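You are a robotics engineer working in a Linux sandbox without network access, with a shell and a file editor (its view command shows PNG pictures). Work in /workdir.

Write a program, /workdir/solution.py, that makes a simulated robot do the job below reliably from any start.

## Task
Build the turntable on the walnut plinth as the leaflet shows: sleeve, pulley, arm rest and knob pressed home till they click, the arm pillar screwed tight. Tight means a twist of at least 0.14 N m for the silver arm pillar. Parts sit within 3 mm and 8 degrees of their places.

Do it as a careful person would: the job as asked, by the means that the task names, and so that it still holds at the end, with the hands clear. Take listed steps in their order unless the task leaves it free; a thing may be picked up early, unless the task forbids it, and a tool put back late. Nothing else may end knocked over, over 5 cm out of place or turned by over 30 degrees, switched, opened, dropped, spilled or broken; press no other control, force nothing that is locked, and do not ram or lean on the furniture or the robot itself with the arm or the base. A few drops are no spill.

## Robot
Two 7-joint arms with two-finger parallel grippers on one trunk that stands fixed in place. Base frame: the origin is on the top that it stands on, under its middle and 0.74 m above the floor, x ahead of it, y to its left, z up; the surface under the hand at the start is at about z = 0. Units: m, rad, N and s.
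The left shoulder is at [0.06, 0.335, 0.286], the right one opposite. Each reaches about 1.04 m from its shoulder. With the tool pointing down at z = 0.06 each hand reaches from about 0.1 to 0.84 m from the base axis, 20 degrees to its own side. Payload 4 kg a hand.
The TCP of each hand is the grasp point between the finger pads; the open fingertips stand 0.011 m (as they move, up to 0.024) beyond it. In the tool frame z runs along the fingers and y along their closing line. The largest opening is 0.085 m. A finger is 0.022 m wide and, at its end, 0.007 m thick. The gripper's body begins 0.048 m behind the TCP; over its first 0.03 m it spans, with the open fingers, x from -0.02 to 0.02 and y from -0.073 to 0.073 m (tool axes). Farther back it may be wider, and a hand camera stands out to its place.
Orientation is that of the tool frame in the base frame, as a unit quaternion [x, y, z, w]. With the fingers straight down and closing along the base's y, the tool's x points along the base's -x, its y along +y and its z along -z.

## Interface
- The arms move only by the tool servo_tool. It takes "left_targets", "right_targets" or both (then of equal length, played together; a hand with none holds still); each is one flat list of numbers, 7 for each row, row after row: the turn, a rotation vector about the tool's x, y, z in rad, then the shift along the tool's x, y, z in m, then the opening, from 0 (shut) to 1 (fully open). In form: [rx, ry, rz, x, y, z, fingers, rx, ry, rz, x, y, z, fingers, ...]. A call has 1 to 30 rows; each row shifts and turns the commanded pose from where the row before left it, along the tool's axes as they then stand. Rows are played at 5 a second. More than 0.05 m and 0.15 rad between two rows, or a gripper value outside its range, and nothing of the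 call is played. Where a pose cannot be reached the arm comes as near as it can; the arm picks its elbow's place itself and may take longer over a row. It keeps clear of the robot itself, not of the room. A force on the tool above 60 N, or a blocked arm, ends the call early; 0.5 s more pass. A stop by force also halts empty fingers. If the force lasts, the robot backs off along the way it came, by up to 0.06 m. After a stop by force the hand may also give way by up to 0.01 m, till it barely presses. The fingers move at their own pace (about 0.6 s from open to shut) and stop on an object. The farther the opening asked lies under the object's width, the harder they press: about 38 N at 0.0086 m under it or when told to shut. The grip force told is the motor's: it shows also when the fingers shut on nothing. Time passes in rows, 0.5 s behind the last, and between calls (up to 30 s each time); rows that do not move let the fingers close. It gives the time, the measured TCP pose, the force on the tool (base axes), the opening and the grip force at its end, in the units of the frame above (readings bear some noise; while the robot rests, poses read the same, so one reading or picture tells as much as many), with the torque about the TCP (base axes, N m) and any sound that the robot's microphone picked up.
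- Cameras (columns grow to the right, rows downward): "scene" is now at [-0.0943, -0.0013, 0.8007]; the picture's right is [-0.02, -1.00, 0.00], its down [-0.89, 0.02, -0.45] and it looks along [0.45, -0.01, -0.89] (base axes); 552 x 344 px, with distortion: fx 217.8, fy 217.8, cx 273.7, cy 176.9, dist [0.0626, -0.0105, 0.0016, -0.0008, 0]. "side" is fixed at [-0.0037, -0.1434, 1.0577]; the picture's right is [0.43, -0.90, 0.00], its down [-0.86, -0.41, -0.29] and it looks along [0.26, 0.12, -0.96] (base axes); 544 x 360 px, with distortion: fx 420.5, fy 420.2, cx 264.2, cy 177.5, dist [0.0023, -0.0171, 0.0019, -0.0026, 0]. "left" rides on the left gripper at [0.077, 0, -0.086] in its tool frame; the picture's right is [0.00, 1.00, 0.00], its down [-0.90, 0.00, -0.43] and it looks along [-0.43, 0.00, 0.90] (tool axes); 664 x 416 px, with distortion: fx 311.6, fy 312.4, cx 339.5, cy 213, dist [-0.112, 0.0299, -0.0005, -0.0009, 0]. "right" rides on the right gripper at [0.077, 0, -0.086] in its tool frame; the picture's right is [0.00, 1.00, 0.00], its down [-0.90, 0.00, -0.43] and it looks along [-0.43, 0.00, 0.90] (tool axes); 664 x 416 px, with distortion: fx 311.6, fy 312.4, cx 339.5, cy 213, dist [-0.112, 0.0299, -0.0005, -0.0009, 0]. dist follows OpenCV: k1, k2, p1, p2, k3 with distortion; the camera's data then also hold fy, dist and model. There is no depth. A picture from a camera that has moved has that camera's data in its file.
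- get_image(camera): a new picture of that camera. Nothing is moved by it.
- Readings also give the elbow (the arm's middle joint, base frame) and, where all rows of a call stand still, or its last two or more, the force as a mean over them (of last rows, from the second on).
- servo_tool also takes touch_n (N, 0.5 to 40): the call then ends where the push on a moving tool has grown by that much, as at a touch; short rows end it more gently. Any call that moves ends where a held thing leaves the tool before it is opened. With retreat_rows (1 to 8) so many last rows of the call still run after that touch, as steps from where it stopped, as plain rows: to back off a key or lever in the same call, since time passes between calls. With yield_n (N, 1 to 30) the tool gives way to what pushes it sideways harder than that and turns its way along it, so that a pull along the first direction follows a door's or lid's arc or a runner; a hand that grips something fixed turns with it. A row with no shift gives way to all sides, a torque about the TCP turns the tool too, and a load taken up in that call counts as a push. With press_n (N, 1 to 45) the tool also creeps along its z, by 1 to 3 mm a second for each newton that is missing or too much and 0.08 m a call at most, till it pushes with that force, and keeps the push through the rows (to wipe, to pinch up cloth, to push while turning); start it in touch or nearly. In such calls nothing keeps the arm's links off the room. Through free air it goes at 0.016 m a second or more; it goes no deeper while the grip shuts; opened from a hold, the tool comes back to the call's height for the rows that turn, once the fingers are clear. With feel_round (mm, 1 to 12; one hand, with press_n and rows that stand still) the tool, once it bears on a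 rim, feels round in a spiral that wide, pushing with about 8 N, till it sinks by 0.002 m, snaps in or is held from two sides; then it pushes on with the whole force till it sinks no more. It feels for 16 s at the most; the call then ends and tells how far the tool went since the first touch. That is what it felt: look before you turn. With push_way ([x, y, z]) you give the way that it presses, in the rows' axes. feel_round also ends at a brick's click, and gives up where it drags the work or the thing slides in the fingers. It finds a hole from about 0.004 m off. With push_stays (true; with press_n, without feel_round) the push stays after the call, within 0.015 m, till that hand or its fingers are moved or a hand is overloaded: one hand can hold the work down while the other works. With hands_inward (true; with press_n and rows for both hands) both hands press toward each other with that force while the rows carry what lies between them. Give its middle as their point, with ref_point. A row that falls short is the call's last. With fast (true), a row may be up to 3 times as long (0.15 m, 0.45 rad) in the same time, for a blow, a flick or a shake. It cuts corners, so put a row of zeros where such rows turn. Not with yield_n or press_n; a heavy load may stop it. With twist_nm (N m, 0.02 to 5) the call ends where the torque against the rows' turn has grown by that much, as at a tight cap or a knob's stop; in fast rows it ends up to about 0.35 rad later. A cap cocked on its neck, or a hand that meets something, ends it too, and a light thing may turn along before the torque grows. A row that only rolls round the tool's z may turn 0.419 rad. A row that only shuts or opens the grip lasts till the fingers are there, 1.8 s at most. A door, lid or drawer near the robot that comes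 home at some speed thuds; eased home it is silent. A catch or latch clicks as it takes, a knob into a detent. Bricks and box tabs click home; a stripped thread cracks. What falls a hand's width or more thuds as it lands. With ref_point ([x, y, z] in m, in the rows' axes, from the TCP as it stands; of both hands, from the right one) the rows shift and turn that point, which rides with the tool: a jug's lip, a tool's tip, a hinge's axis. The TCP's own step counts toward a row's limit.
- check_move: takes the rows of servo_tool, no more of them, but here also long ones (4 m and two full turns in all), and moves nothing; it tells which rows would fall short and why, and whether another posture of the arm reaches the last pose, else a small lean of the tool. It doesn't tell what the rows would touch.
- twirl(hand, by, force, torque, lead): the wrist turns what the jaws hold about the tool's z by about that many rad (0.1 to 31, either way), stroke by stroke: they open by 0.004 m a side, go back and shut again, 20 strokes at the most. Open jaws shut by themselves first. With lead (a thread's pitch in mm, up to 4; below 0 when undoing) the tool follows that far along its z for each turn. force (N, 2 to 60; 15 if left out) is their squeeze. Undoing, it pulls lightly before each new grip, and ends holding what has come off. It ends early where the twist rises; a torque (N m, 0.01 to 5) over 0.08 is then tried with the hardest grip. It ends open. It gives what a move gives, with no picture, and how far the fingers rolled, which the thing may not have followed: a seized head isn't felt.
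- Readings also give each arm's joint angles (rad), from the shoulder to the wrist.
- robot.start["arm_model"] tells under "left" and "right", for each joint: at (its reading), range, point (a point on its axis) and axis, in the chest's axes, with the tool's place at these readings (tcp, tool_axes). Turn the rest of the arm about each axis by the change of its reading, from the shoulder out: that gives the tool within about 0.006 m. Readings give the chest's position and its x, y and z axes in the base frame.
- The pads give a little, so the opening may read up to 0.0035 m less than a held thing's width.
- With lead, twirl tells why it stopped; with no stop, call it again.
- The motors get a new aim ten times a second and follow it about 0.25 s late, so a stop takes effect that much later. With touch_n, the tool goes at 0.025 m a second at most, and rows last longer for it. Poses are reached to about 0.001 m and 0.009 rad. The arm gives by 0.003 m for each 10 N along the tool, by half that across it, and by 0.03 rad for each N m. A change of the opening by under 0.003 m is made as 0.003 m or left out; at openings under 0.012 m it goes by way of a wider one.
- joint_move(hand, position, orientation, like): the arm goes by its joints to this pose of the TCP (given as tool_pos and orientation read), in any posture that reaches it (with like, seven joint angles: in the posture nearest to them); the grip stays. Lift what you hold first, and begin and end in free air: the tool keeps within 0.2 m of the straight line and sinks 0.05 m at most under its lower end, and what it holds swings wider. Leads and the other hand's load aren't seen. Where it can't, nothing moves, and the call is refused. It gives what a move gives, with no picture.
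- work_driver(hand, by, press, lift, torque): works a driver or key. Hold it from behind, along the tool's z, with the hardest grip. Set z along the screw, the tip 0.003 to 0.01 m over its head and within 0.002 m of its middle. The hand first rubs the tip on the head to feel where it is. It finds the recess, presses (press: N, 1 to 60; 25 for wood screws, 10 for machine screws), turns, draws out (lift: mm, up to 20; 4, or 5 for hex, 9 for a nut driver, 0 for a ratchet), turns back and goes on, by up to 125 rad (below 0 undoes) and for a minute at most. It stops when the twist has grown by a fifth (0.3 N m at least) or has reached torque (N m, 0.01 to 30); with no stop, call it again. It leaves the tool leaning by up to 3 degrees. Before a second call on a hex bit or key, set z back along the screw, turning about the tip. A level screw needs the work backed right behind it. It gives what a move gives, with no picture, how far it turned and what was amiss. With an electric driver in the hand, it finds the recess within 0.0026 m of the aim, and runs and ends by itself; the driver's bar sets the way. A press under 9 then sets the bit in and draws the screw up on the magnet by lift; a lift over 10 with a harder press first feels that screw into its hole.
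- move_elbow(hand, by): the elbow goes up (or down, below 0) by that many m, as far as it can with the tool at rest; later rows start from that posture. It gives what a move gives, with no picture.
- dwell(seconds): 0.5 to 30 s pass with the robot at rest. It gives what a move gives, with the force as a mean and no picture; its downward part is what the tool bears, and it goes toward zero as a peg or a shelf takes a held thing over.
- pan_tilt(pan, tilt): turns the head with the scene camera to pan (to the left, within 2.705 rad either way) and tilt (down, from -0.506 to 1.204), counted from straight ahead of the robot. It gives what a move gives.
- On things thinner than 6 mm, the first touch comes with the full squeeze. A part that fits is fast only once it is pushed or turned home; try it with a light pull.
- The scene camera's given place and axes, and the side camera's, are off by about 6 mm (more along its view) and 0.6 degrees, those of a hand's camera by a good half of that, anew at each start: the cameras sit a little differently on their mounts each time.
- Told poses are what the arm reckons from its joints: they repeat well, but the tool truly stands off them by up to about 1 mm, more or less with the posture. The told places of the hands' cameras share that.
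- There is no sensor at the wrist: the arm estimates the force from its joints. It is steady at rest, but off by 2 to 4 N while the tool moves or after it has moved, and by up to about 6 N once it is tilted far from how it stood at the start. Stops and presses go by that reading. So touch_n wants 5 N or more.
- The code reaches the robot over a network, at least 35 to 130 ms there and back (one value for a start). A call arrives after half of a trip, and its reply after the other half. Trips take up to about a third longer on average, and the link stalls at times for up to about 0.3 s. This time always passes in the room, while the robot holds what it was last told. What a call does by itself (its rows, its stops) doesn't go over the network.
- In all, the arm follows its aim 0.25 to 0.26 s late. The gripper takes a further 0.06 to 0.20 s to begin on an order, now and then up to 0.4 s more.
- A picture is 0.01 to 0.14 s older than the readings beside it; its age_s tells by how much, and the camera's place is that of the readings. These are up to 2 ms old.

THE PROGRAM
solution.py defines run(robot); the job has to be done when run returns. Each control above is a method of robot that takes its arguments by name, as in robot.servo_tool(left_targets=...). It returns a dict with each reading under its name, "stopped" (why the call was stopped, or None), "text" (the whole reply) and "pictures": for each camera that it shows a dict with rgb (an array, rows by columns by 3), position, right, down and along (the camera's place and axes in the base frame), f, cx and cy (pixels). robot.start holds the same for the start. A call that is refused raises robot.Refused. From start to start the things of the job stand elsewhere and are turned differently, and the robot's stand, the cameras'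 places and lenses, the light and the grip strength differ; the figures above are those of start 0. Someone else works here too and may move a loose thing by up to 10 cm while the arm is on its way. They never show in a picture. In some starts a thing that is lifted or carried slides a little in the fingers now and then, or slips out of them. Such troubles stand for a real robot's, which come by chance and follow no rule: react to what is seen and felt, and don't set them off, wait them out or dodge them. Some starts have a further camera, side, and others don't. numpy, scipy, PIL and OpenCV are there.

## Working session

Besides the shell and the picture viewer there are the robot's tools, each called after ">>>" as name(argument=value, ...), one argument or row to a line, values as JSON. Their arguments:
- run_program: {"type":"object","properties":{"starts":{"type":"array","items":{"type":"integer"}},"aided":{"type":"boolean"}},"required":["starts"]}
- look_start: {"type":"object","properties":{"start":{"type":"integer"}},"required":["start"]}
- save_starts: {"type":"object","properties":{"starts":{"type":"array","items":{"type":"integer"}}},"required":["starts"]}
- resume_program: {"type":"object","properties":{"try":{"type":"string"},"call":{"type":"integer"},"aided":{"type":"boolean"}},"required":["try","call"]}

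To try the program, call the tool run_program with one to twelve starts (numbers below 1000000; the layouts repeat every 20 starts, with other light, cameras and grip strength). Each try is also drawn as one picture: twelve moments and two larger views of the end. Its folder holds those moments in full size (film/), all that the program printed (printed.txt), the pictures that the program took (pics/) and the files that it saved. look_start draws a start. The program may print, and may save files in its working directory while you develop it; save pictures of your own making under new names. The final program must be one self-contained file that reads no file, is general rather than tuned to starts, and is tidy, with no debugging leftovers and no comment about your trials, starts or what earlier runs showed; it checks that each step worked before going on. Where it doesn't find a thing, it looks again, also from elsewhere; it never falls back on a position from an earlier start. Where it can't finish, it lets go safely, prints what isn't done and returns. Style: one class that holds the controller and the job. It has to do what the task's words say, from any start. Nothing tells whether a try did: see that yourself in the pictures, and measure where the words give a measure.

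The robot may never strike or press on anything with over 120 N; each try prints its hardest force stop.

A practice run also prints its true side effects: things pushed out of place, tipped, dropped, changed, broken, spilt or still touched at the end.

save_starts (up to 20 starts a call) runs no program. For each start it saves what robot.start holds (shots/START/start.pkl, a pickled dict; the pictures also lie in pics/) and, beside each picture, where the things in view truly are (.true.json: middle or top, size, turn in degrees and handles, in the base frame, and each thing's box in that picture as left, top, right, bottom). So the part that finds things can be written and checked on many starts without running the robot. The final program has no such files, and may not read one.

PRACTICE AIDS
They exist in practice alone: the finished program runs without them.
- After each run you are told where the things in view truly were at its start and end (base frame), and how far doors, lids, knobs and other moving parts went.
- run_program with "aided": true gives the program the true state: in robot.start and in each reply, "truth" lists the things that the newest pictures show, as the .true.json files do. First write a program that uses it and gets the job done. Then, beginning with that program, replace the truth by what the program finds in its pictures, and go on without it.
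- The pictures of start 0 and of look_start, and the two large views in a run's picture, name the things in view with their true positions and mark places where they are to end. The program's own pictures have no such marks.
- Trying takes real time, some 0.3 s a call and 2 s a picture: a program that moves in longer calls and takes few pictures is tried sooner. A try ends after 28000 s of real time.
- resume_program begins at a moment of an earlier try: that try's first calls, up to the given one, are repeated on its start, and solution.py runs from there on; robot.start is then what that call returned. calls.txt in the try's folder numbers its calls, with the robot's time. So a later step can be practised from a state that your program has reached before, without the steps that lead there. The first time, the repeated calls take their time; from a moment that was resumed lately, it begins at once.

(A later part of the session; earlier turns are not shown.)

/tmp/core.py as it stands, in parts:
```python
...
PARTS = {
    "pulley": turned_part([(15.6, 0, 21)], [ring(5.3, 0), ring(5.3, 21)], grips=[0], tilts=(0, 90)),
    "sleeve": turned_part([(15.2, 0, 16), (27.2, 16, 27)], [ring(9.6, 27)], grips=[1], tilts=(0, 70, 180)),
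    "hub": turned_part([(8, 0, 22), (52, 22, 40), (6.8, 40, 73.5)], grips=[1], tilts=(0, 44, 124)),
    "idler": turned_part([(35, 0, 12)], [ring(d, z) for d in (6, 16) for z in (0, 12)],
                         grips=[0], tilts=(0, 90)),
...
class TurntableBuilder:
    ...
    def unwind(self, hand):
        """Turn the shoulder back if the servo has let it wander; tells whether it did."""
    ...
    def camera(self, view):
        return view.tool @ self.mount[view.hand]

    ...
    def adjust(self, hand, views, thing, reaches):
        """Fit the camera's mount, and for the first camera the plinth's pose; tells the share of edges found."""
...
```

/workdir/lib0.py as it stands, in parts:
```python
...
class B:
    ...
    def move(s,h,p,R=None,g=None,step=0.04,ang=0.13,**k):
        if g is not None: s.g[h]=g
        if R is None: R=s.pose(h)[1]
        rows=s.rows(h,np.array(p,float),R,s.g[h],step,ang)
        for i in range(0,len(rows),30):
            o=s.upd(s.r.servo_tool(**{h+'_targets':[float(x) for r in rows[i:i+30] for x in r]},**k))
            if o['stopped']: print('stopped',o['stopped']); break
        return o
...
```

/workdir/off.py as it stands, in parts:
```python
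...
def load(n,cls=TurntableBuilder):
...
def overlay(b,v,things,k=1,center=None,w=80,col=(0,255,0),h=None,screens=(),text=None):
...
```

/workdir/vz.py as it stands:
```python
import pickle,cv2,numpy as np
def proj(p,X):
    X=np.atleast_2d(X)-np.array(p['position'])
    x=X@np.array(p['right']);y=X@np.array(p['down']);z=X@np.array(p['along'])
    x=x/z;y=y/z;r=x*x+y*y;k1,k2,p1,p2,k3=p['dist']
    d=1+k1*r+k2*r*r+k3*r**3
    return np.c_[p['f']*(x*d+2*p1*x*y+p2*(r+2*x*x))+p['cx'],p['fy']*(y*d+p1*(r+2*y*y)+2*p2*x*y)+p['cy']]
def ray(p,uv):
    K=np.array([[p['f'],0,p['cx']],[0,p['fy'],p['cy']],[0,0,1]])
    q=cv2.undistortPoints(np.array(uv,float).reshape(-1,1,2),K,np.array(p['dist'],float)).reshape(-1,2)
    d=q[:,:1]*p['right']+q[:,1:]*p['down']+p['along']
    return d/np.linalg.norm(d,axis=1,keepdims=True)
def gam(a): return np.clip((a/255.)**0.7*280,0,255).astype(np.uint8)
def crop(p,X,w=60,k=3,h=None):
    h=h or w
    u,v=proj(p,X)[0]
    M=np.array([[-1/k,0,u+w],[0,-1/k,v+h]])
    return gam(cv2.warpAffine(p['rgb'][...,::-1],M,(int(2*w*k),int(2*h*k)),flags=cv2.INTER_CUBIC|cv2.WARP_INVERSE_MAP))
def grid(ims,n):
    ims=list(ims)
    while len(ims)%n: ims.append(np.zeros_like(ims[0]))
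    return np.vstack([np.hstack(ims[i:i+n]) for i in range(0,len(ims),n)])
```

>>> run_program(
  starts=[31,32,33,34,35,36,37,38,39,29,22,24],
  aided=true,
)

```text
start 31: the program ran to its end; ended at 116 s after 100 calls; force stops 0; side effects: none; picture: runs/008_start31/film.png
truly, at the start (base frame, m): walnut plinth middle [0.297, -0.02, 0.042], turned -90.0 degrees; brass counterweight middle [0.32, -0.275, 0.015], turned -90.0 degrees; yellow singles adapter middle [0.408, -0.217, 0.014], turned -168.0 degrees; black record weight middle [0.186, -0.366, 0.023], turned 32.0 degrees; cream drive hub middle [0.473, -0.294, 0.037], turned 117.0 degrees; spoked platter middle [0.285, 0.28, 0.022], turned -90.0 degrees; tonearm middle [0.299, -0.215, 0.033], turned -90.0 degrees; brass bearing sleeve middle [0.107, -0.245, 0.014], turned 42.0 degrees; brass motor pulley middle [0.451, -0.141, 0.008], turned -10.0 degrees; black arm rest middle [0.412, -0.404, 0.017], turned -20.0 degrees; teal speed knob middle [0.276, -0.29, 0.018], turned -80.0 degrees; silver arm pillar middle [0.25, -0.34, 0.033], turned -90.0 degrees; turntable leaflet middle [0.56, -0.007, 0.133], turned -92.0 degrees; turntable project board middle [0.285, -0.02, 0.017], turned -90.0 degrees; yellow t-shirt middle [0.334, -0.55, 0.035], its own corners (two of the hem, then the upper outer ends) [[0.253, -0.545, 0.002], [0.329, -0.527, 0.001], [0.35, -0.648, 0.001], [0.273, -0.477, 0.003]], the middle of its top edge [0.426, -0.603, 0.002], 17% lying open; ball bearing middle [0.76, -0.12, 0.085], turned 0.0 degrees
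truly, at the end (base frame, m): walnut plinth middle [0.297, -0.02, 0.042], turned -90.0 degrees; rubber idler wheel middle [0.072, -0.427, 0.006], turned 69.0 degrees; brass counterweight middle [0.32, -0.275, 0.015], turned -90.0 degrees; yellow singles adapter middle [0.408, -0.217, 0.014], turned -168.0 degrees; black record weight middle [0.186, -0.366, 0.023], turned 32.0 degrees; cream drive hub middle [0.473, -0.294, 0.037], turned 117.0 degrees; spoked platter middle [0.285, 0.28, 0.022], turned -90.0 degrees; tonearm middle [0.299, -0.215, 0.033], turned -90.0 degrees; brass bearing sleeve middle [0.107, -0.245, 0.014], turned 42.0 degrees; brass motor pulley middle [0.451, -0.141, 0.008], turned -10.0 degrees; black arm rest middle [0.412, -0.404, 0.017], turned -20.0 degrees; teal speed knob middle [0.276, -0.29, 0.018], turned -80.0 degrees; silver arm pillar middle [0.25, -0.34, 0.033], turned -90.0 degrees; yellow t-shirt middle [0.334, -0.55, 0.035], its own corners (two of the hem, then the upper outer ends) [[0.253, -0.545, 0.002], [0.329, -0.527, 0.001], [0.35, -0.648, 0.001], [0.273, -0.477, 0.003]], the middle of its top edge [0.426, -0.603, 0.002], 17% lying open; green shorts middle [0.314, 0.514, 0.033], its own corners (two of the hem, then the upper outer ends) [[0.304, 0.468, 0.001], [0.434, 0.477, 0.001], [0.433, 0.582, 0.006], [0.284, 0.607, 0.002]], the middle of its top edge [0.39, 0.534, 0.001], 18% lying open

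start 32: the program ran to its end; ended at 141 s after 105 calls; force stops 0; side effects: none; picture: runs/008_start32/film.png
truly, at the start (base frame, m): walnut plinth middle [0.347, 0.03, 0.042], turned -90.0 degrees; rubber idler wheel middle [0.441, -0.223, 0.015], turned -66.0 degrees; brass counterweight middle [0.372, -0.246, 0.015], turned -113.0 degrees; yellow singles adapter middle [0.61, -0.292, 0.005], turned -115.0 degrees; black record weight middle [0.247, -0.317, 0.023], turned 96.0 degrees; cream drive hub middle [0.435, -0.29, 0.048], turned -90.0 degrees; spoked platter middle [0.335, 0.33, 0.022], turned -90.0 degrees; tonearm middle [0.349, -0.165, 0.033], turned -90.0 degrees; brass bearing sleeve middle [0.162, -0.169, 0.014], turned 52.0 degrees; brass motor pulley middle [0.16, -0.377, 0.008], turned -179.0 degrees; black arm rest middle [0.293, -0.358, 0.017], turned 26.0 degrees; teal speed knob middle [0.213, -0.179, 0.018], turned 150.0 degrees; silver arm pillar middle [0.3, -0.29, 0.033], turned -90.0 degrees; turntable leaflet middle [0.604, 0.021, 0.133], turned -92.0 degrees; yellow t-shirt middle [0.384, -0.5, 0.035], its own corners (two of the hem, then the upper outer ends) [[0.303, -0.495, 0.002], [0.379, -0.477, 0.001], [0.4, -0.598, 0.001], [0.323, -0.427, 0.003]], the middle of its top edge [0.476, -0.553, 0.002], 17% lying open; turntable project board middle [0.335, 0.03, 0.017], turned -90.0 degrees
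truly, at the end (base frame, m): walnut plinth middle [0.347, 0.03, 0.042], turned -90.0 degrees; rubber idler wheel middle [0.441, -0.223, 0.015], turned -66.0 degrees; brass counterweight middle [0.372, -0.246, 0.015], turned -113.0 degrees; yellow singles adapter middle [0.61, -0.292, 0.005], turned -115.0 degrees; black record weight middle [0.247, -0.317, 0.023], turned 96.0 degrees; cream drive hub middle [0.435, -0.29, 0.048], turned -90.0 degrees; spoked platter middle [0.335, 0.33, 0.022], turned -90.0 degrees; tonearm middle [0.349, -0.165, 0.033], turned -90.0 degrees; brass bearing sleeve middle [0.162, -0.169, 0.014], turned 52.0 degrees; brass motor pulley middle [0.16, -0.377, 0.008], turned -179.0 degrees; black arm rest middle [0.293, -0.358, 0.017], turned 26.0 degrees; teal speed knob middle [0.213, -0.179, 0.018], turned 150.0 degrees; silver arm pillar middle [0.3, -0.29, 0.033], turned -90.0 degrees; turntable project board middle [0.335, 0.03, 0.017], turned -90.0 degrees; green shorts middle [0.364, 0.564, 0.033], its own corners (two of the hem, then the upper outer ends) [[0.354, 0.518, 0.001], [0.484, 0.527, 0.001], [0.483, 0.632, 0.006], [0.334, 0.657, 0.002]], the middle of its top edge [0.44, 0.584, 0.001], 18% lying open; yellow t-shirt middle [0.384, -0.5, 0.035], its own corners (two of the hem, then the upper outer ends) [[0.303, -0.495, 0.002], [0.379, -0.477, 0.001], [0.4, -0.598, 0.001], [0.323, -0.427, 0.003]], the middle of its top edge [0.476, -0.553, 0.002], 17% lying open
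truly, parts that move: filament dryer power switch slides from 0 (shut) to 14 (open) mm: 0 at the start, 0 to 0 on the way, 0 at the end

start 33: the program ran to its end; ended at 115 s after 103 calls; force stops 0; side effects: none; picture: runs/008_start33/film.png
truly, at the start (base frame, m): walnut plinth middle [0.347, 0.03, 0.042], turned -90.0 degrees; rubber idler wheel middle [0.534, -0.242, 0.006], turned -117.0 degrees; brass counterweight middle [0.37, -0.225, 0.015], turned -90.0 degrees; yellow singles adapter middle [0.626, -0.267, 0.005], turned -47.0 degrees; black record weight middle [0.364, -0.323, 0.023], turned -15.0 degrees; cream drive hub middle [0.424, -0.237, 0.038], turned 2.0 degrees; spoked platter middle [0.335, 0.33, 0.022], turned -90.0 degrees; tonearm middle [0.349, -0.165, 0.033], turned -90.0 degrees; brass bearing sleeve middle [0.201, -0.03, 0.023], turned -51.0 degrees; brass motor pulley middle [0.169, -0.278, 0.008], turned 135.0 degrees; black arm rest middle [0.163, -0.376, 0.008], turned 116.0 degrees; teal speed knob middle [0.166, -0.13, 0.009], turned 142.0 degrees; silver arm pillar middle [0.3, -0.29, 0.033], turned -90.0 degrees; turntable leaflet middle [0.604, 0.052, 0.133], turned -89.0 degrees; yellow t-shirt middle [0.384, -0.5, 0.035], its own corners (two of the hem, then the upper outer ends) [[0.303, -0.495, 0.002], [0.379, -0.477, 0.001], [0.4, -0.598, 0.001], [0.323, -0.427, 0.003]], the middle of its top edge [0.476, -0.553, 0.002], 17% lying open; turntable project board middle [0.335, 0.03, 0.017], turned -90.0 degrees
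truly, at the end (base frame, m): walnut plinth middle [0.347, 0.03, 0.042], turned -90.0 degrees; rubber idler wheel middle [0.534, -0.242, 0.006], turned -117.0 degrees; brass counterweight middle [0.37, -0.225, 0.015], turned -90.0 degrees; yellow singles adapter middle [0.626, -0.267, 0.005], turned -47.0 degrees; black record weight middle [0.364, -0.323, 0.023], turned -15.0 degrees; cream drive hub middle [0.424, -0.237, 0.038], turned 2.0 degrees; spoked platter middle [0.335, 0.33, 0.022], turned -90.0 degrees; tonearm middle [0.349, -0.165, 0.033], turned -90.0 degrees; brass bearing sleeve middle [0.201, -0.03, 0.023], turned -51.0 degrees; brass motor pulley middle [0.169, -0.278, 0.008], turned 135.0 degrees; black arm rest middle [0.163, -0.376, 0.008], turned 116.0 degrees; teal speed knob middle [0.166, -0.13, 0.009], turned 142.0 degrees; silver arm pillar middle [0.3, -0.29, 0.033], turned -90.0 degrees; turntable project board middle [0.335, 0.03, 0.017], turned -90.0 degrees; green shorts middle [0.364, 0.564, 0.033], its own corners (two of the hem, then the upper outer ends) [[0.354, 0.518, 0.001], [0.484, 0.527, 0.001], [0.483, 0.632, 0.006], [0.334, 0.657, 0.002]], the middle of its top edge [0.44, 0.584, 0.001], 18% lying open; turntable leaflet middle [0.604, 0.052, 0.133], turned -89.0 degrees
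truly, parts that move: filament dryer power switch slides from 0 (shut) to 14 (open) mm: 0 at the start, 0 to 0 on the way, 0 at the end

start 34: the program ran to its end; ended at 133 s after 108 calls; force stops 0; side effects: none; picture: runs/008_start34/film.png
truly, at the start (base frame, m): walnut plinth middle [0.347, -0.07, 0.042], turned -90.0 degrees; rubber idler wheel middle [0.113, -0.489, 0.006], turned -83.0 degrees; brass counterweight middle [0.081, -0.211, 0.006], turned -158.0 degrees; yellow singles adapter middle [0.474, -0.454, 0.014], turned -105.0 degrees; black record weight middle [0.37, -0.455, 0.023], turned -90.0 degrees; cream drive hub middle [0.466, -0.34, 0.046], turned -157.0 degrees; spoked platter middle [0.335, 0.23, 0.022], turned -90.0 degrees; tonearm middle [0.349, -0.265, 0.033], turned -90.0 degrees; brass bearing sleeve middle [0.16, -0.218, 0.014], turned 154.0 degrees; brass motor pulley middle [0.204, -0.394, 0.017], turned -141.0 degrees; black arm rest middle [0.271, -0.47, 0.017], turned -74.0 degrees; teal speed knob middle [0.279, -0.328, 0.018], turned 25.0 degrees; silver arm pillar middle [0.3, -0.39, 0.033], turned -90.0 degrees; turntable leaflet middle [0.606, -0.046, 0.133], turned -93.0 degrees; yellow t-shirt middle [0.384, -0.6, 0.035], its own corners (two of the hem, then the upper outer ends) [[0.303, -0.595, 0.002], [0.379, -0.577, 0.001], [0.4, -0.698, 0.001], [0.323, -0.527, 0.003]], the middle of its top edge [0.476, -0.653, 0.002], 17% lying open; turntable project board middle [0.335, -0.07, 0.017], turned -90.0 degrees
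truly, at the end (base frame, m): walnut plinth middle [0.347, -0.07, 0.042], turned -90.0 degrees; rubber idler wheel middle [0.113, -0.489, 0.006], turned -83.0 degrees; brass counterweight middle [0.081, -0.211, 0.006], turned -158.0 degrees; yellow singles adapter middle [0.474, -0.454, 0.014], turned -105.0 degrees; black record weight middle [0.37, -0.455, 0.023], turned -90.0 degrees; cream drive hub middle [0.466, -0.34, 0.046], turned -157.0 degrees; spoked platter middle [0.335, 0.23, 0.022], turned -90.0 degrees; tonearm middle [0.349, -0.265, 0.033], turned -90.0 degrees; brass bearing sleeve middle [0.16, -0.218, 0.014], turned 154.0 degrees; brass motor pulley middle [0.204, -0.394, 0.017], turned -141.0 degrees; black arm rest middle [0.271, -0.47, 0.017], turned -74.0 degrees; teal speed knob middle [0.279, -0.328, 0.018], turned 25.0 degrees; silver arm pillar middle [0.3, -0.39, 0.033], turned -90.0 degrees; yellow t-shirt middle [0.384, -0.6, 0.035], its own corners (two of the hem, then the upper outer ends) [[0.303, -0.595, 0.002], [0.379, -0.577, 0.001], [0.4, -0.698, 0.001], [0.323, -0.527, 0.003]], the middle of its top edge [0.476, -0.653, 0.002], 17% lying open; green shorts middle [0.364, 0.464, 0.033], its own corners (two of the hem, then the upper outer ends) [[0.354, 0.418, 0.001], [0.484, 0.427, 0.001], [0.483, 0.532, 0.006], [0.334, 0.557, 0.002]], the middle of its top edge [0.44, 0.484, 0.001], 18% lying open

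start 35: the program ran to its end; ended at 131 s after 104 calls; force stops 0; side effects: none; picture: runs/008_start35/film.png
truly, at the start (base frame, m): walnut plinth middle [0.347, -0.07, 0.042], turned -90.0 degrees; rubber idler wheel middle [0.396, -0.396, 0.015], turned 117.0 degrees; brass counterweight middle [0.37, -0.325, 0.015], turned -90.0 degrees; yellow singles adapter middle [0.479, -0.32, 0.012], turned -66.0 degrees; black record weight middle [0.086, -0.448, 0.014], turned -172.0 degrees; cream drive hub middle [0.549, -0.403, 0.023], turned -107.0 degrees; spoked platter middle [0.335, 0.23, 0.022], turned -90.0 degrees; tonearm middle [0.349, -0.265, 0.033], turned -90.0 degrees; brass bearing sleeve middle [0.214, -0.306, 0.023], turned 170.0 degrees; brass motor pulley middle [0.182, -0.384, 0.008], turned 5.0 degrees; black arm rest middle [0.449, -0.475, 0.017], turned -124.0 degrees; teal speed knob middle [0.085, -0.242, 0.009], turned -175.0 degrees; silver arm pillar middle [0.3, -0.39, 0.033], turned -90.0 degrees; turntable leaflet middle [0.598, -0.064, 0.133], turned -91.0 degrees; yellow t-shirt middle [0.384, -0.6, 0.035], its own corners (two of the hem, then the upper outer ends) [[0.303, -0.595, 0.002], [0.379, -0.577, 0.001], [0.4, -0.698, 0.001], [0.323, -0.527, 0.003]], the middle of its top edge [0.476, -0.653, 0.002], 17% lying open; turntable project board middle [0.335, -0.07, 0.017], turned -90.0 degrees
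truly, at the end (base frame, m): walnut plinth middle [0.347, -0.07, 0.042], turned -90.0 degrees; rubber idler wheel middle [0.396, -0.396, 0.015], turned 117.0 degrees; brass counterweight middle [0.37, -0.325, 0.015], turned -90.0 degrees; yellow singles adapter middle [0.479, -0.32, 0.012], turned -66.0 degrees; black record weight middle [0.086, -0.448, 0.014], turned -172.0 degrees; cream drive hub middle [0.549, -0.403, 0.023], turned -107.0 degrees; spoked platter middle [0.335, 0.23, 0.022], turned -90.0 degrees; tonearm middle [0.349, -0.265, 0.033], turned -90.0 degrees; brass bearing sleeve middle [0.214, -0.306, 0.023], turned 170.0 degrees; brass motor pulley middle [0.182, -0.384, 0.008], turned 5.0 degrees; black arm rest middle [0.449, -0.475, 0.017], turned -124.0 degrees; teal speed knob middle [0.085, -0.242, 0.009], turned -175.0 degrees; silver arm pillar middle [0.3, -0.39, 0.033], turned -90.0 degrees; yellow t-shirt middle [0.384, -0.6, 0.035], its own corners (two of the hem, then the upper outer ends) [[0.303, -0.595, 0.002], [0.379, -0.577, 0.001], [0.4, -0.698, 0.001], [0.323, -0.527, 0.003]], the middle of its top edge [0.476, -0.653, 0.002], 17% lying open; green shorts middle [0.364, 0.464, 0.033], its own corners (two of the hem, then the upper outer ends) [[0.354, 0.418, 0.001], [0.484, 0.427, 0.001], [0.483, 0.532, 0.006], [0.334, 0.557, 0.002]], the middle of its top edge [0.44, 0.484, 0.001], 18% lying open; turntable leaflet middle [0.598, -0.064, 0.133], turned -91.0 degrees

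start 36: the program ran to its end; ended at 131 s after 103 calls; force stops 0; side effects: none; picture: runs/008_start36/film.png
truly, at the start (base frame, m): walnut plinth middle [0.347, -0.27, 0.042], turned -90.0 degrees; rubber idler wheel middle [0.191, -0.731, 0.006], turned -131.0 degrees; brass counterweight middle [0.344, -0.526, 0.015], turned -148.0 degrees; yellow singles adapter middle [0.029, -0.555, 0.005], turned 97.0 degrees; black record weight middle [0.442, -0.653, 0.023], turned 88.0 degrees; cream drive hub middle [0.466, -0.545, 0.038], turned -33.0 degrees; spoked platter middle [0.335, 0.03, 0.022], turned -90.0 degrees; tonearm middle [0.349, -0.465, 0.033], turned -90.0 degrees; brass bearing sleeve middle [0.131, -0.237, 0.014], turned -177.0 degrees; brass motor pulley middle [0.51, -0.566, 0.008], turned 32.0 degrees; black arm rest middle [0.232, -0.584, 0.017], turned -89.0 degrees; teal speed knob middle [0.051, -0.435, 0.009], turned -65.0 degrees; silver arm pillar middle [0.3, -0.59, 0.033], turned -90.0 degrees; filament printer power switch middle [0.802, 0.002, 0.105], slid to 0.0 (shut 0.0, open 0.014); turntable leaflet middle [0.599, -0.287, 0.133], turned -87.0 degrees; filament printer start key middle [0.806, 0.035, 0.105], slid to -0.0 (shut 0.0, open 0.003)
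truly, at the end (base frame, m): walnut plinth middle [0.347, -0.27, 0.042], turned -90.0 degrees; rubber idler wheel middle [0.191, -0.731, 0.006], turned -131.0 degrees; brass counterweight middle [0.344, -0.526, 0.015], turned -148.0 degrees; yellow singles adapter middle [0.029, -0.555, 0.005], turned 97.0 degrees; black record weight middle [0.442, -0.653, 0.023], turned 88.0 degrees; cream drive hub middle [0.466, -0.545, 0.038], turned -33.0 degrees; spoked platter middle [0.335, 0.03, 0.022], turned -90.0 degrees; tonearm middle [0.349, -0.465, 0.033], turned -90.0 degrees; brass bearing sleeve middle [0.131, -0.237, 0.014], turned -177.0 degrees; brass motor pulley middle [0.51, -0.566, 0.008], turned 32.0 degrees; black arm rest middle [0.232, -0.584, 0.017], turned -89.0 degrees; teal speed knob middle [0.051, -0.435, 0.009], turned -65.0 degrees; silver arm pillar middle [0.3, -0.59, 0.033], turned -90.0 degrees; turntable project board middle [0.335, -0.27, 0.017], turned -90.0 degrees; filament printer power switch middle [0.802, 0.002, 0.105], slid to 0.0 (shut 0.0, open 0.014); turntable leaflet middle [0.599, -0.287, 0.133], turned -87.0 degrees
truly, parts that move: filament printer power switch slides from 0 (shut) to 14 (open) mm: 0 at the start, 0 to 0 on the way, 0 at the end; filament printer start key slides from 0 (shut) to 3 (open) mm: -0 at the start, -0 to -0 on the way, -0 at the end

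start 37: the program ran to its end; ended at 112 s after 94 calls; force stops 0; side effects: none; picture: runs/008_start37/film.png
truly, at the start (base frame, m): walnut plinth middle [0.347, 0.03, 0.042], turned -90.0 degrees; rubber idler wheel middle [0.394, -0.351, 0.015], turned 10.0 degrees; brass counterweight middle [0.124, -0.128, 0.006], turned 92.0 degrees; yellow singles adapter middle [0.496, -0.384, 0.005], turned 96.0 degrees; cream drive hub middle [0.501, -0.281, 0.037], turned 119.0 degrees; spoked platter middle [0.335, 0.33, 0.022], turned -90.0 degrees; tonearm middle [0.349, -0.165, 0.033], turned -90.0 degrees; brass bearing sleeve middle [0.181, -0.211, 0.014], turned 85.0 degrees; brass motor pulley middle [0.4, -0.406, 0.012], turned 9.0 degrees; black arm rest middle [0.361, -0.292, 0.017], turned -50.0 degrees; teal speed knob middle [0.208, -0.154, 0.018], turned 149.0 degrees; silver arm pillar middle [0.3, -0.29, 0.033], turned -90.0 degrees; turntable leaflet middle [0.607, 0.02, 0.133], turned -87.0 degrees; turntable project board middle [0.335, 0.03, 0.017], turned -90.0 degrees; yellow t-shirt middle [0.384, -0.5, 0.035], its own corners (two of the hem, then the upper outer ends) [[0.303, -0.495, 0.002], [0.379, -0.477, 0.001], [0.4, -0.598, 0.001], [0.323, -0.427, 0.003]], the middle of its top edge [0.476, -0.553, 0.002], 17% lying open
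truly, at the end (base frame, m): walnut plinth middle [0.347, 0.03, 0.042], turned -90.0 degrees; rubber idler wheel middle [0.394, -0.351, 0.015], turned 10.0 degrees; brass counterweight middle [0.124, -0.128, 0.006], turned 92.0 degrees; yellow singles adapter middle [0.496, -0.384, 0.005], turned 96.0 degrees; black record weight middle [0.117, -0.415, 0.014], turned -89.0 degrees; cream drive hub middle [0.501, -0.281, 0.037], turned 119.0 degrees; spoked platter middle [0.335, 0.33, 0.022], turned -90.0 degrees; tonearm middle [0.349, -0.165, 0.033], turned -90.0 degrees; brass bearing sleeve middle [0.181, -0.211, 0.014], turned 85.0 degrees; brass motor pulley middle [0.4, -0.406, 0.012], turned 9.0 degrees; black arm rest middle [0.361, -0.292, 0.017], turned -50.0 degrees; teal speed knob middle [0.208, -0.154, 0.018], turned 149.0 degrees; silver arm pillar middle [0.3, -0.29, 0.033], turned -90.0 degrees; turntable project board middle [0.335, 0.03, 0.017], turned -90.0 degrees; green shorts middle [0.364, 0.564, 0.033], its own corners (two of the hem, then the upper outer ends) [[0.354, 0.518, 0.001], [0.484, 0.527, 0.001], [0.483, 0.632, 0.006], [0.334, 0.657, 0.002]], the middle of its top edge [0.44, 0.584, 0.001], 18% lying open
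truly, parts that move: filament dryer power switch slides from 0 (shut) to 14 (open) mm: 0 at the start, 0 to 0 on the way, 0 at the end

start 38: the program ran to its end; ended at 129 s after 104 calls; force stops 0; side effects: none; picture: runs/008_start38/film.png
truly, at the start (base frame, m): walnut plinth middle [0.347, 0.13, 0.042], turned -90.0 degrees; rubber idler wheel middle [0.192, -0.352, 0.006], turned -77.0 degrees; brass counterweight middle [0.204, 0.006, 0.015], turned -26.0 degrees; yellow singles adapter middle [0.471, -0.095, 0.014], turned 58.0 degrees; black record weight middle [0.291, -0.274, 0.023], turned 161.0 degrees; cream drive hub middle [0.503, -0.211, 0.037], turned -173.0 degrees; spoked platter middle [0.335, 0.43, 0.022], turned -90.0 degrees; tonearm middle [0.349, -0.065, 0.033], turned -90.0 degrees; brass bearing sleeve middle [0.17, -0.048, 0.014], turned 83.0 degrees; brass motor pulley middle [0.386, -0.212, 0.017], turned 1.0 degrees; black arm rest middle [0.158, -0.257, 0.008], turned 12.0 degrees; teal speed knob middle [0.106, -0.082, 0.009], turned 144.0 degrees; silver arm pillar middle [0.3, -0.19, 0.033], turned -90.0 degrees; turntable leaflet middle [0.616, 0.114, 0.133], turned -90.0 degrees; turntable project board middle [0.335, 0.13, 0.017], turned -90.0 degrees; yellow t-shirt middle [0.384, -0.4, 0.035], its own corners (two of the hem, then the upper outer ends) [[0.303, -0.395, 0.002], [0.379, -0.377, 0.001], [0.4, -0.498, 0.001], [0.323, -0.327, 0.003]], the middle of its top edge [0.476, -0.453, 0.002], 17% lying open
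truly, at the end (base frame, m): walnut plinth middle [0.347, 0.13, 0.042], turned -90.0 degrees; rubber idler wheel middle [0.192, -0.352, 0.006], turned -77.0 degrees; brass counterweight middle [0.204, 0.006, 0.015], turned -26.0 degrees; yellow singles adapter middle [0.471, -0.095, 0.014], turned 58.0 degrees; black record weight middle [0.291, -0.274, 0.023], turned 161.0 degrees; cream drive hub middle [0.503, -0.211, 0.037], turned -173.0 degrees; spoked platter middle [0.335, 0.43, 0.022], turned -90.0 degrees; tonearm middle [0.349, -0.065, 0.033], turned -90.0 degrees; brass bearing sleeve middle [0.17, -0.048, 0.014], turned 83.0 degrees; brass motor pulley middle [0.386, -0.212, 0.017], turned 1.0 degrees; black arm rest middle [0.158, -0.257, 0.008], turned 12.0 degrees; teal speed knob middle [0.106, -0.082, 0.009], turned 144.0 degrees; silver arm pillar middle [0.3, -0.19, 0.033], turned -90.0 degrees; yellow t-shirt middle [0.384, -0.4, 0.035], its own corners (two of the hem, then the upper outer ends) [[0.303, -0.395, 0.002], [0.379, -0.377, 0.001], [0.4, -0.498, 0.001], [0.323, -0.327, 0.003]], the middle of its top edge [0.476, -0.453, 0.002], 17% lying open; green shorts middle [0.364, 0.664, 0.033], its own corners (two of the hem, then the upper outer ends) [[0.354, 0.618, 0.001], [0.484, 0.627, 0.001], [0.483, 0.732, 0.006], [0.334, 0.757, 0.002]], the middle of its top edge [0.44, 0.684, 0.001], 18% lying open

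start 39: the program ran to its end; ended at 144 s after 107 calls; force stops 0; side effects: none; picture: runs/008_start39/film.png
truly, at the start (base frame, m): walnut plinth middle [0.347, 0.13, 0.042], turned -90.0 degrees; rubber idler wheel middle [0.489, -0.26, 0.011], turned 114.0 degrees; brass counterweight middle [0.095, -0.044, 0.006], turned 84.0 degrees; yellow singles adapter middle [0.348, -0.273, 0.014], turned -18.0 degrees; black record weight middle [0.085, -0.237, 0.014], turned 141.0 degrees; cream drive hub middle [0.523, -0.137, 0.023], turned -142.0 degrees; spoked platter middle [0.335, 0.43, 0.022], turned -90.0 degrees; tonearm middle [0.349, -0.065, 0.033], turned -90.0 degrees; brass bearing sleeve middle [0.205, -0.071, 0.023], turned 165.0 degrees; brass motor pulley middle [0.489, -0.012, 0.008], turned 47.0 degrees; black arm rest middle [0.238, -0.311, 0.01], turned -23.0 degrees; teal speed knob middle [0.21, 0.018, 0.018], turned -178.0 degrees; silver arm pillar middle [0.3, -0.19, 0.033], turned -90.0 degrees; turntable leaflet middle [0.61, 0.13, 0.133], turned -90.0 degrees; yellow t-shirt middle [0.384, -0.4, 0.035], its own corners (two of the hem, then the upper outer ends) [[0.303, -0.395, 0.002], [0.379, -0.377, 0.001], [0.4, -0.498, 0.001], [0.323, -0.327, 0.003]], the middle of its top edge [0.476, -0.453, 0.002], 17% lying open; turntable project board middle [0.335, 0.13, 0.017], turned -90.0 degrees
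truly, at the end (base frame, m): walnut plinth middle [0.347, 0.13, 0.042], turned -90.0 degrees; rubber idler wheel middle [0.489, -0.26, 0.011], turned 114.0 degrees; brass counterweight middle [0.095, -0.044, 0.006], turned 84.0 degrees; yellow singles adapter middle [0.348, -0.273, 0.014], turned -18.0 degrees; black record weight middle [0.085, -0.237, 0.014], turned 141.0 degrees; cream drive hub middle [0.523, -0.137, 0.023], turned -142.0 degrees; spoked platter middle [0.335, 0.43, 0.022], turned -90.0 degrees; tonearm middle [0.349, -0.065, 0.033], turned -90.0 degrees; brass bearing sleeve middle [0.205, -0.071, 0.023], turned 165.0 degrees; brass motor pulley middle [0.489, -0.012, 0.008], turned 47.0 degrees; black arm rest middle [0.238, -0.311, 0.01], turned -23.0 degrees; teal speed knob middle [0.21, 0.018, 0.018], turned -178.0 degrees; silver arm pillar middle [0.3, -0.19, 0.033], turned -90.0 degrees; turntable leaflet middle [0.61, 0.13, 0.133], turned -90.0 degrees; turntable project board middle [0.335, 0.13, 0.017], turned -90.0 degrees; ten millimeter bolt middle [0.813, 0.149, 0.088], turned 70.0 degrees

start 29: the program ran to its end; ended at 117 s after 103 calls; force stops 0; side effects: none; picture: runs/008_start29/film.png
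truly, at the start (base frame, m): walnut plinth middle [0.347, -0.02, 0.042], turned -90.0 degrees; rubber idler wheel middle [0.199, -0.436, 0.015], turned 59.0 degrees; brass counterweight middle [0.209, -0.231, 0.015], turned 130.0 degrees; yellow singles adapter middle [0.296, -0.419, 0.014], turned -133.0 degrees; black record weight middle [0.38, -0.421, 0.023], turned 74.0 degrees; cream drive hub middle [0.488, -0.352, 0.037], turned 82.0 degrees; spoked platter middle [0.335, 0.28, 0.022], turned -90.0 degrees; tonearm middle [0.349, -0.215, 0.033], turned -90.0 degrees; brass bearing sleeve middle [0.199, -0.095, 0.023], turned 78.0 degrees; brass motor pulley middle [0.505, -0.284, 0.008], turned 19.0 degrees; black arm rest middle [0.49, -0.258, 0.013], turned -102.0 degrees; teal speed knob middle [0.14, -0.153, 0.009], turned -148.0 degrees; silver arm pillar middle [0.3, -0.34, 0.033], turned -90.0 degrees; turntable leaflet middle [0.6, -0.012, 0.133], turned -90.0 degrees; yellow t-shirt middle [0.384, -0.55, 0.035], its own corners (two of the hem, then the upper outer ends) [[0.303, -0.545, 0.002], [0.379, -0.527, 0.001], [0.4, -0.648, 0.001], [0.323, -0.477, 0.003]], the middle of its top edge [0.476, -0.603, 0.002], 17% lying open; ten millimeter bolt middle [0.813, -0.001, 0.088], turned 70.0 degrees
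truly, at the end (base frame, m): walnut plinth middle [0.347, -0.02, 0.042], turned -90.0 degrees; rubber idler wheel middle [0.199, -0.436, 0.015], turned 59.0 degrees; brass counterweight middle [0.209, -0.231, 0.015], turned 130.0 degrees; yellow singles adapter middle [0.296, -0.419, 0.014], turned -133.0 degrees; black record weight middle [0.38, -0.421, 0.023], turned 74.0 degrees; cream drive hub middle [0.488, -0.352, 0.037], turned 82.0 degrees; spoked platter middle [0.335, 0.28, 0.022], turned -90.0 degrees; tonearm middle [0.349, -0.215, 0.033], turned -90.0 degrees; brass bearing sleeve middle [0.199, -0.095, 0.023], turned 78.0 degrees; brass motor pulley middle [0.505, -0.284, 0.008], turned 19.0 degrees; black arm rest middle [0.49, -0.258, 0.013], turned -99.0 degrees; teal speed knob middle [0.14, -0.153, 0.009], turned -148.0 degrees; silver arm pillar middle [0.359, -0.295, 0.033], turned -88.0 degrees; turntable project board middle [0.335, -0.02, 0.017], turned -90.0 degrees; green shorts middle [0.364, 0.514, 0.033], its own corners (two of the hem, then the upper outer ends) [[0.354, 0.468, 0.001], [0.484, 0.477, 0.001], [0.483, 0.582, 0.006], [0.334, 0.607, 0.002]], the middle of its top edge [0.44, 0.534, 0.001], 18% lying open; turntable leaflet middle [0.6, -0.012, 0.133], turned -90.0 degrees

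start 22: the program ran to its end; ended at 131 s after 105 calls; force stops 0; side effects: none; picture: runs/008_start22/film.png
truly, at the start (base frame, m): walnut plinth middle [0.347, 0.23, 0.042], turned -90.0 degrees; rubber idler wheel middle [0.212, -0.107, 0.015], turned -16.0 degrees; brass counterweight middle [0.217, 0.045, 0.015], turned 160.0 degrees; yellow singles adapter middle [0.107, -0.243, 0.005], turned -23.0 degrees; black record weight middle [0.538, -0.052, 0.014], turned 115.0 degrees; cream drive hub middle [0.501, -0.141, 0.037], turned 171.0 degrees; spoked platter middle [0.335, 0.53, 0.022], turned -90.0 degrees; tonearm middle [0.349, 0.035, 0.033], turned -90.0 degrees; brass bearing sleeve middle [0.233, -0.071, 0.021], turned -42.0 degrees; brass motor pulley middle [0.203, -0.163, 0.017], turned 61.0 degrees; black arm rest middle [0.171, -0.152, 0.008], turned -168.0 degrees; teal speed knob middle [0.05, 0.09, 0.009], turned 166.0 degrees; silver arm pillar middle [0.3, -0.09, 0.033], turned -90.0 degrees; turntable leaflet middle [0.59, 0.219, 0.133], turned -90.0 degrees; turntable project board middle [0.335, 0.23, 0.017], turned -90.0 degrees; yellow t-shirt middle [0.384, -0.3, 0.035], its own corners (two of the hem, then the upper outer ends) [[0.303, -0.295, 0.002], [0.379, -0.277, 0.001], [0.4, -0.398, 0.001], [0.323, -0.227, 0.003]], the middle of its top edge [0.476, -0.353, 0.002], 17% lying open
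truly, at the end (base frame, m): walnut plinth middle [0.347, 0.23, 0.042], turned -90.0 degrees; rubber idler wheel middle [0.212, -0.107, 0.015], turned -16.0 degrees; brass counterweight middle [0.217, 0.045, 0.015], turned 160.0 degrees; yellow singles adapter middle [0.107, -0.243, 0.005], turned -23.0 degrees; black record weight middle [0.538, -0.052, 0.014], turned 115.0 degrees; cream drive hub middle [0.501, -0.141, 0.037], turned 171.0 degrees; spoked platter middle [0.335, 0.53, 0.022], turned -90.0 degrees; tonearm middle [0.349, 0.035, 0.033], turned -90.0 degrees; brass bearing sleeve middle [0.233, -0.071, 0.021], turned -42.0 degrees; brass motor pulley middle [0.203, -0.163, 0.017], turned 61.0 degrees; black arm rest middle [0.171, -0.152, 0.008], turned -168.0 degrees; teal speed knob middle [0.05, 0.09, 0.009], turned 166.0 degrees; silver arm pillar middle [0.3, -0.09, 0.033], turned -90.0 degrees; yellow t-shirt middle [0.384, -0.3, 0.035], its own corners (two of the hem, then the upper outer ends) [[0.303, -0.295, 0.002], [0.379, -0.277, 0.001], [0.4, -0.398, 0.001], [0.323, -0.227, 0.003]], the middle of its top edge [0.476, -0.353, 0.002], 17% lying open; ball bearing middle [0.81, 0.13, 0.085], turned 0.0 degrees; turntable leaflet middle [0.578, 0.269, 0.133], turned -91.0 degrees

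start 24: the program ran to its end; ended at 143 s after 106 calls; force stops 0; side effects: none; picture: runs/008_start24/film.png
truly, at the start (base frame, m): walnut plinth middle [0.347, 0.03, 0.042], turned -90.0 degrees; rubber idler wheel middle [0.316, -0.363, 0.015], turned 17.0 degrees; brass counterweight middle [0.19, -0.028, 0.013], turned -8.0 degrees; yellow singles adapter middle [0.609, -0.236, 0.005], turned -156.0 degrees; black record weight middle [0.433, -0.358, 0.023], turned -165.0 degrees; cream drive hub middle [0.5, -0.254, 0.037], turned 12.0 degrees; spoked platter middle [0.335, 0.33, 0.022], turned -90.0 degrees; tonearm middle [0.349, -0.165, 0.033], turned -90.0 degrees; brass bearing sleeve middle [0.203, -0.134, 0.023], turned -171.0 degrees; brass motor pulley middle [0.2, -0.381, 0.017], turned -138.0 degrees; black arm rest middle [0.372, -0.373, 0.017], turned -48.0 degrees; teal speed knob middle [0.185, -0.178, 0.014], turned -94.0 degrees; silver arm pillar middle [0.3, -0.29, 0.033], turned -90.0 degrees; yellow t-shirt middle [0.384, -0.5, 0.035], its own corners (two of the hem, then the upper outer ends) [[0.303, -0.495, 0.002], [0.379, -0.477, 0.001], [0.4, -0.598, 0.001], [0.323, -0.427, 0.003]], the middle of its top edge [0.476, -0.553, 0.002], 17% lying open; turntable project board middle [0.335, 0.03, 0.017], turned -90.0 degrees; turntable leaflet middle [0.609, 0.028, 0.133], turned -89.0 degrees
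truly, at the end (base frame, m): walnut plinth middle [0.347, 0.03, 0.042], turned -90.0 degrees; rubber idler wheel middle [0.316, -0.363, 0.015], turned 17.0 degrees; brass counterweight middle [0.19, -0.028, 0.013], turned -8.0 degrees; yellow singles adapter middle [0.609, -0.236, 0.005], turned -156.0 degrees; black record weight middle [0.433, -0.358, 0.023], turned -165.0 degrees; cream drive hub middle [0.5, -0.254, 0.037], turned 12.0 degrees; spoked platter middle [0.335, 0.33, 0.022], turned -90.0 degrees; tonearm middle [0.349, -0.165, 0.033], turned -90.0 degrees; brass bearing sleeve middle [0.203, -0.134, 0.023], turned -171.0 degrees; brass motor pulley middle [0.2, -0.381, 0.017], turned -138.0 degrees; black arm rest middle [0.373, -0.374, 0.017], turned -48.0 degrees; teal speed knob middle [0.185, -0.178, 0.014], turned -94.0 degrees; silver arm pillar middle [0.382, -0.305, 0.033], turned -92.0 degrees; turntable project board middle [0.335, 0.03, 0.017], turned -90.0 degrees; green shorts middle [0.364, 0.564, 0.033], its own corners (two of the hem, then the upper outer ends) [[0.354, 0.518, 0.001], [0.484, 0.527, 0.001], [0.483, 0.632, 0.006], [0.334, 0.657, 0.002]], the middle of its top edge [0.44, 0.584, 0.001], 18% lying open; turntable leaflet middle [0.609, 0.028, 0.133], turned -89.0 degrees
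```

```bash
cd /workdir
grep -h -E "unwind|short|no vant| [01]$" runs/008_*/log.txt | cut -c1-150 | awk '{print $4,$5}' | sort | uniq -c; grep -h adj runs/008_*/log.txt | cut -c14-120
cat > t1.py <<'EOF'
from off import *
names=[n for n in PARTS if n not in('platter','tonearm')]
ims=[]
for s in (31,32,33,34,35,36,37,38,39,29,22,24):
    b,V=load((8,s))
    for n in names:
        vs=[v for v in V if v.tag==n]
        if not vs: ims.append(np.zeros((150,150,3),np.uint8)); continue
        v=vs[0]; c=np.array(v.truth[n]['centre'])
        w=max(v.truth[n]['size'])*0.7*312/np.linalg.norm(c-b.camera(v)[:3,3])+6
        ims.append(cv2.resize(overlay(b,v,[],75/w,c,w,text=f"{s} {v.truth[n]['tilt']}"),(150,150)))
cv2.imwrite('v/a.png',grid(ims,10))
EOF
python3 t1.py
```

```text
      1 adapter 0
      2 no vantage
      1 pulley 0
      2 unwind False
      8 unwind True
adj 0.82 [0.04 0.05] -0.11076821723688113 [ 1.72 -1.63  1.82] [ 0.18 -0.14  0.22]
adj 0.80 [ 0.14 -0.03] -0.08311342203603544 [ 3.39 -0.81 -4.21] [-0.4  -0.17  0.03]
adj 0.85 [0.92 0.19] -0.14153909493532524 [ 1.2  -1.78  3.21] [ 0.12 -0.06  0.02]
adj 0.80 [0.93 0.59] -0.0018189686262388705 [-3.52  1.06  1.69] [-0.21 -0.28  0.03]
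adj 0.80 [-0.22  0.07] -0.06663516431511596 [ 1.09 -1.77 -4.59] [-0.38 -0.1  -0.19]
adj 0.83 [0.03 0.37] -0.08637524828127141 [-0.5   1.49 -5.37] [-0.12 -0.17 -0.09]
adj 0.80 [-0.3  -0.46] -0.03147387938118129 [-0.62  0.27 -5.98] [0.26 0.14 0.09]
adj 0.85 [ 0.33 -0.65] -0.10017631402173777 [-0.06  1.29 -1.48] [-0.19 -0.18 -0.22]
adj 0.80 [ 0.5  -0.04] -0.13550280426649408 [ 0.39 -0.7  -2.19] [-0.03  0.21 -0.  ]
adj 0.84 [0.33 0.11] -0.15932959223955834 [-1.6  -1.97 -1.21] [-0.26 -0.17  0.01]
adj 0.81 [-0.01 -0.25] -0.12858070002155841 [2.4  0.05 2.93] [-0.09  0.01 -0.06]
adj 0.82 [0.31 0.23] -0.07616248153128424 [-2.76  1.36 -3.63] [ 0.26 -0.04  0.33]
```

View /workdir/v/a.png

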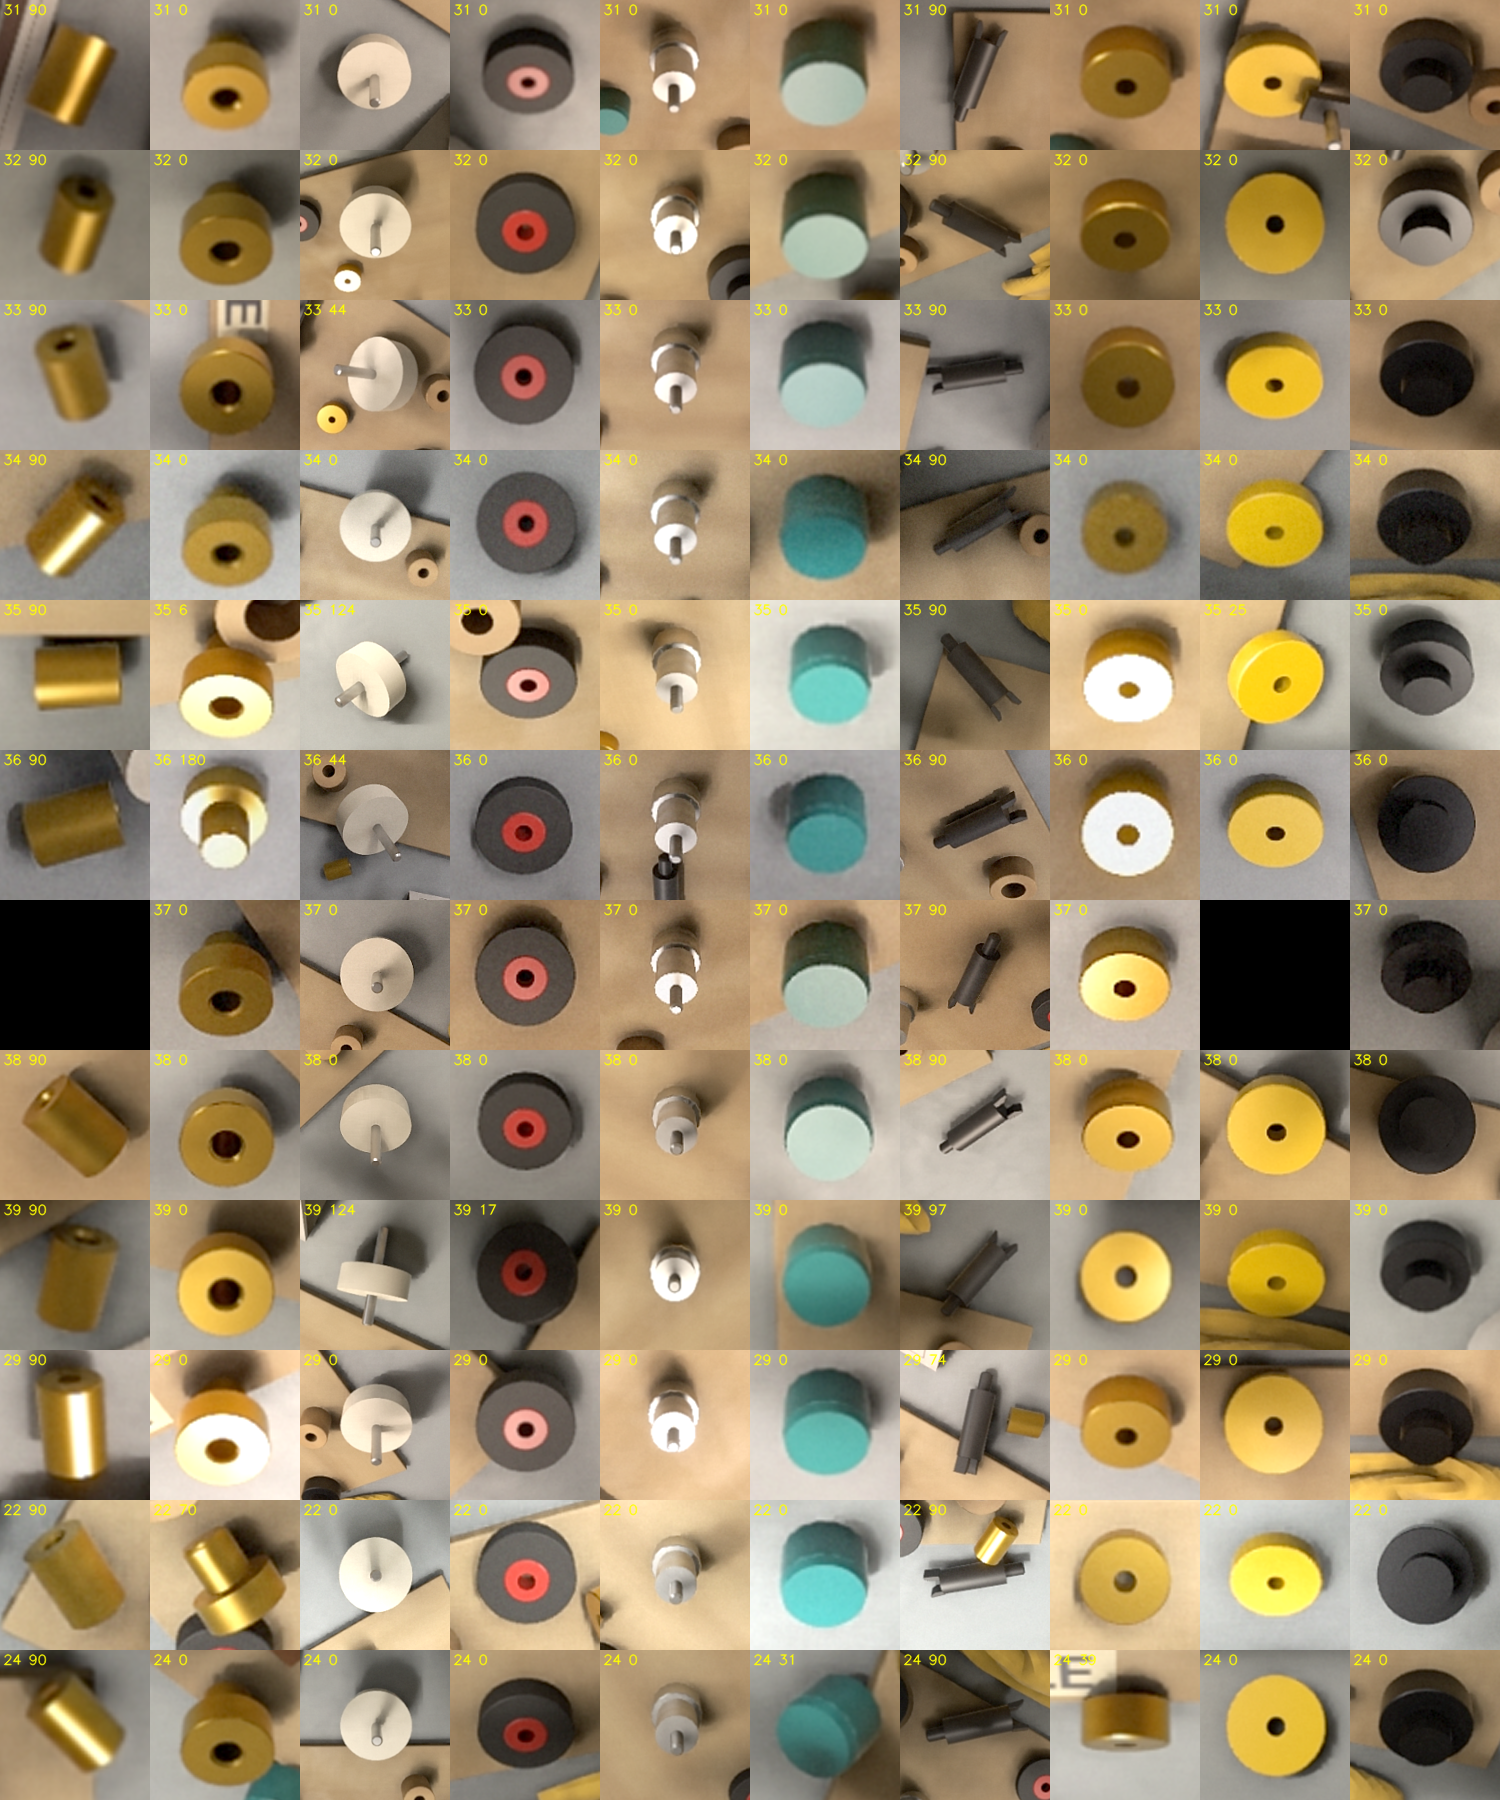

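```bash
cd /workdir && cat > t1.py <<'EOF'
from off import *
ims=[]
for s in (31,32,33,35,36,37,38,29,22,24):
    b,V=load((8,s))
    for v in [v for v in V if v.tag=='rest']:
        c=np.array(v.truth['rest']['centre'])
        w=0.04*312/np.linalg.norm(c-b.camera(v)[:3,3])+4
        v.rgb=np.clip((v.rgb/255.)**0.75*330,0,255).astype(np.uint8)
        ims.append(cv2.resize(overlay(b,v,[],150/w,c,w,text=f"{s} {v.truth['rest']['tilt']} {v.truth['rest']['size']}"),(300,300)))
cv2.imwrite('v/a.png',grid(ims,5))
EOF
python3 t1.py
```

```text
(no output)
```

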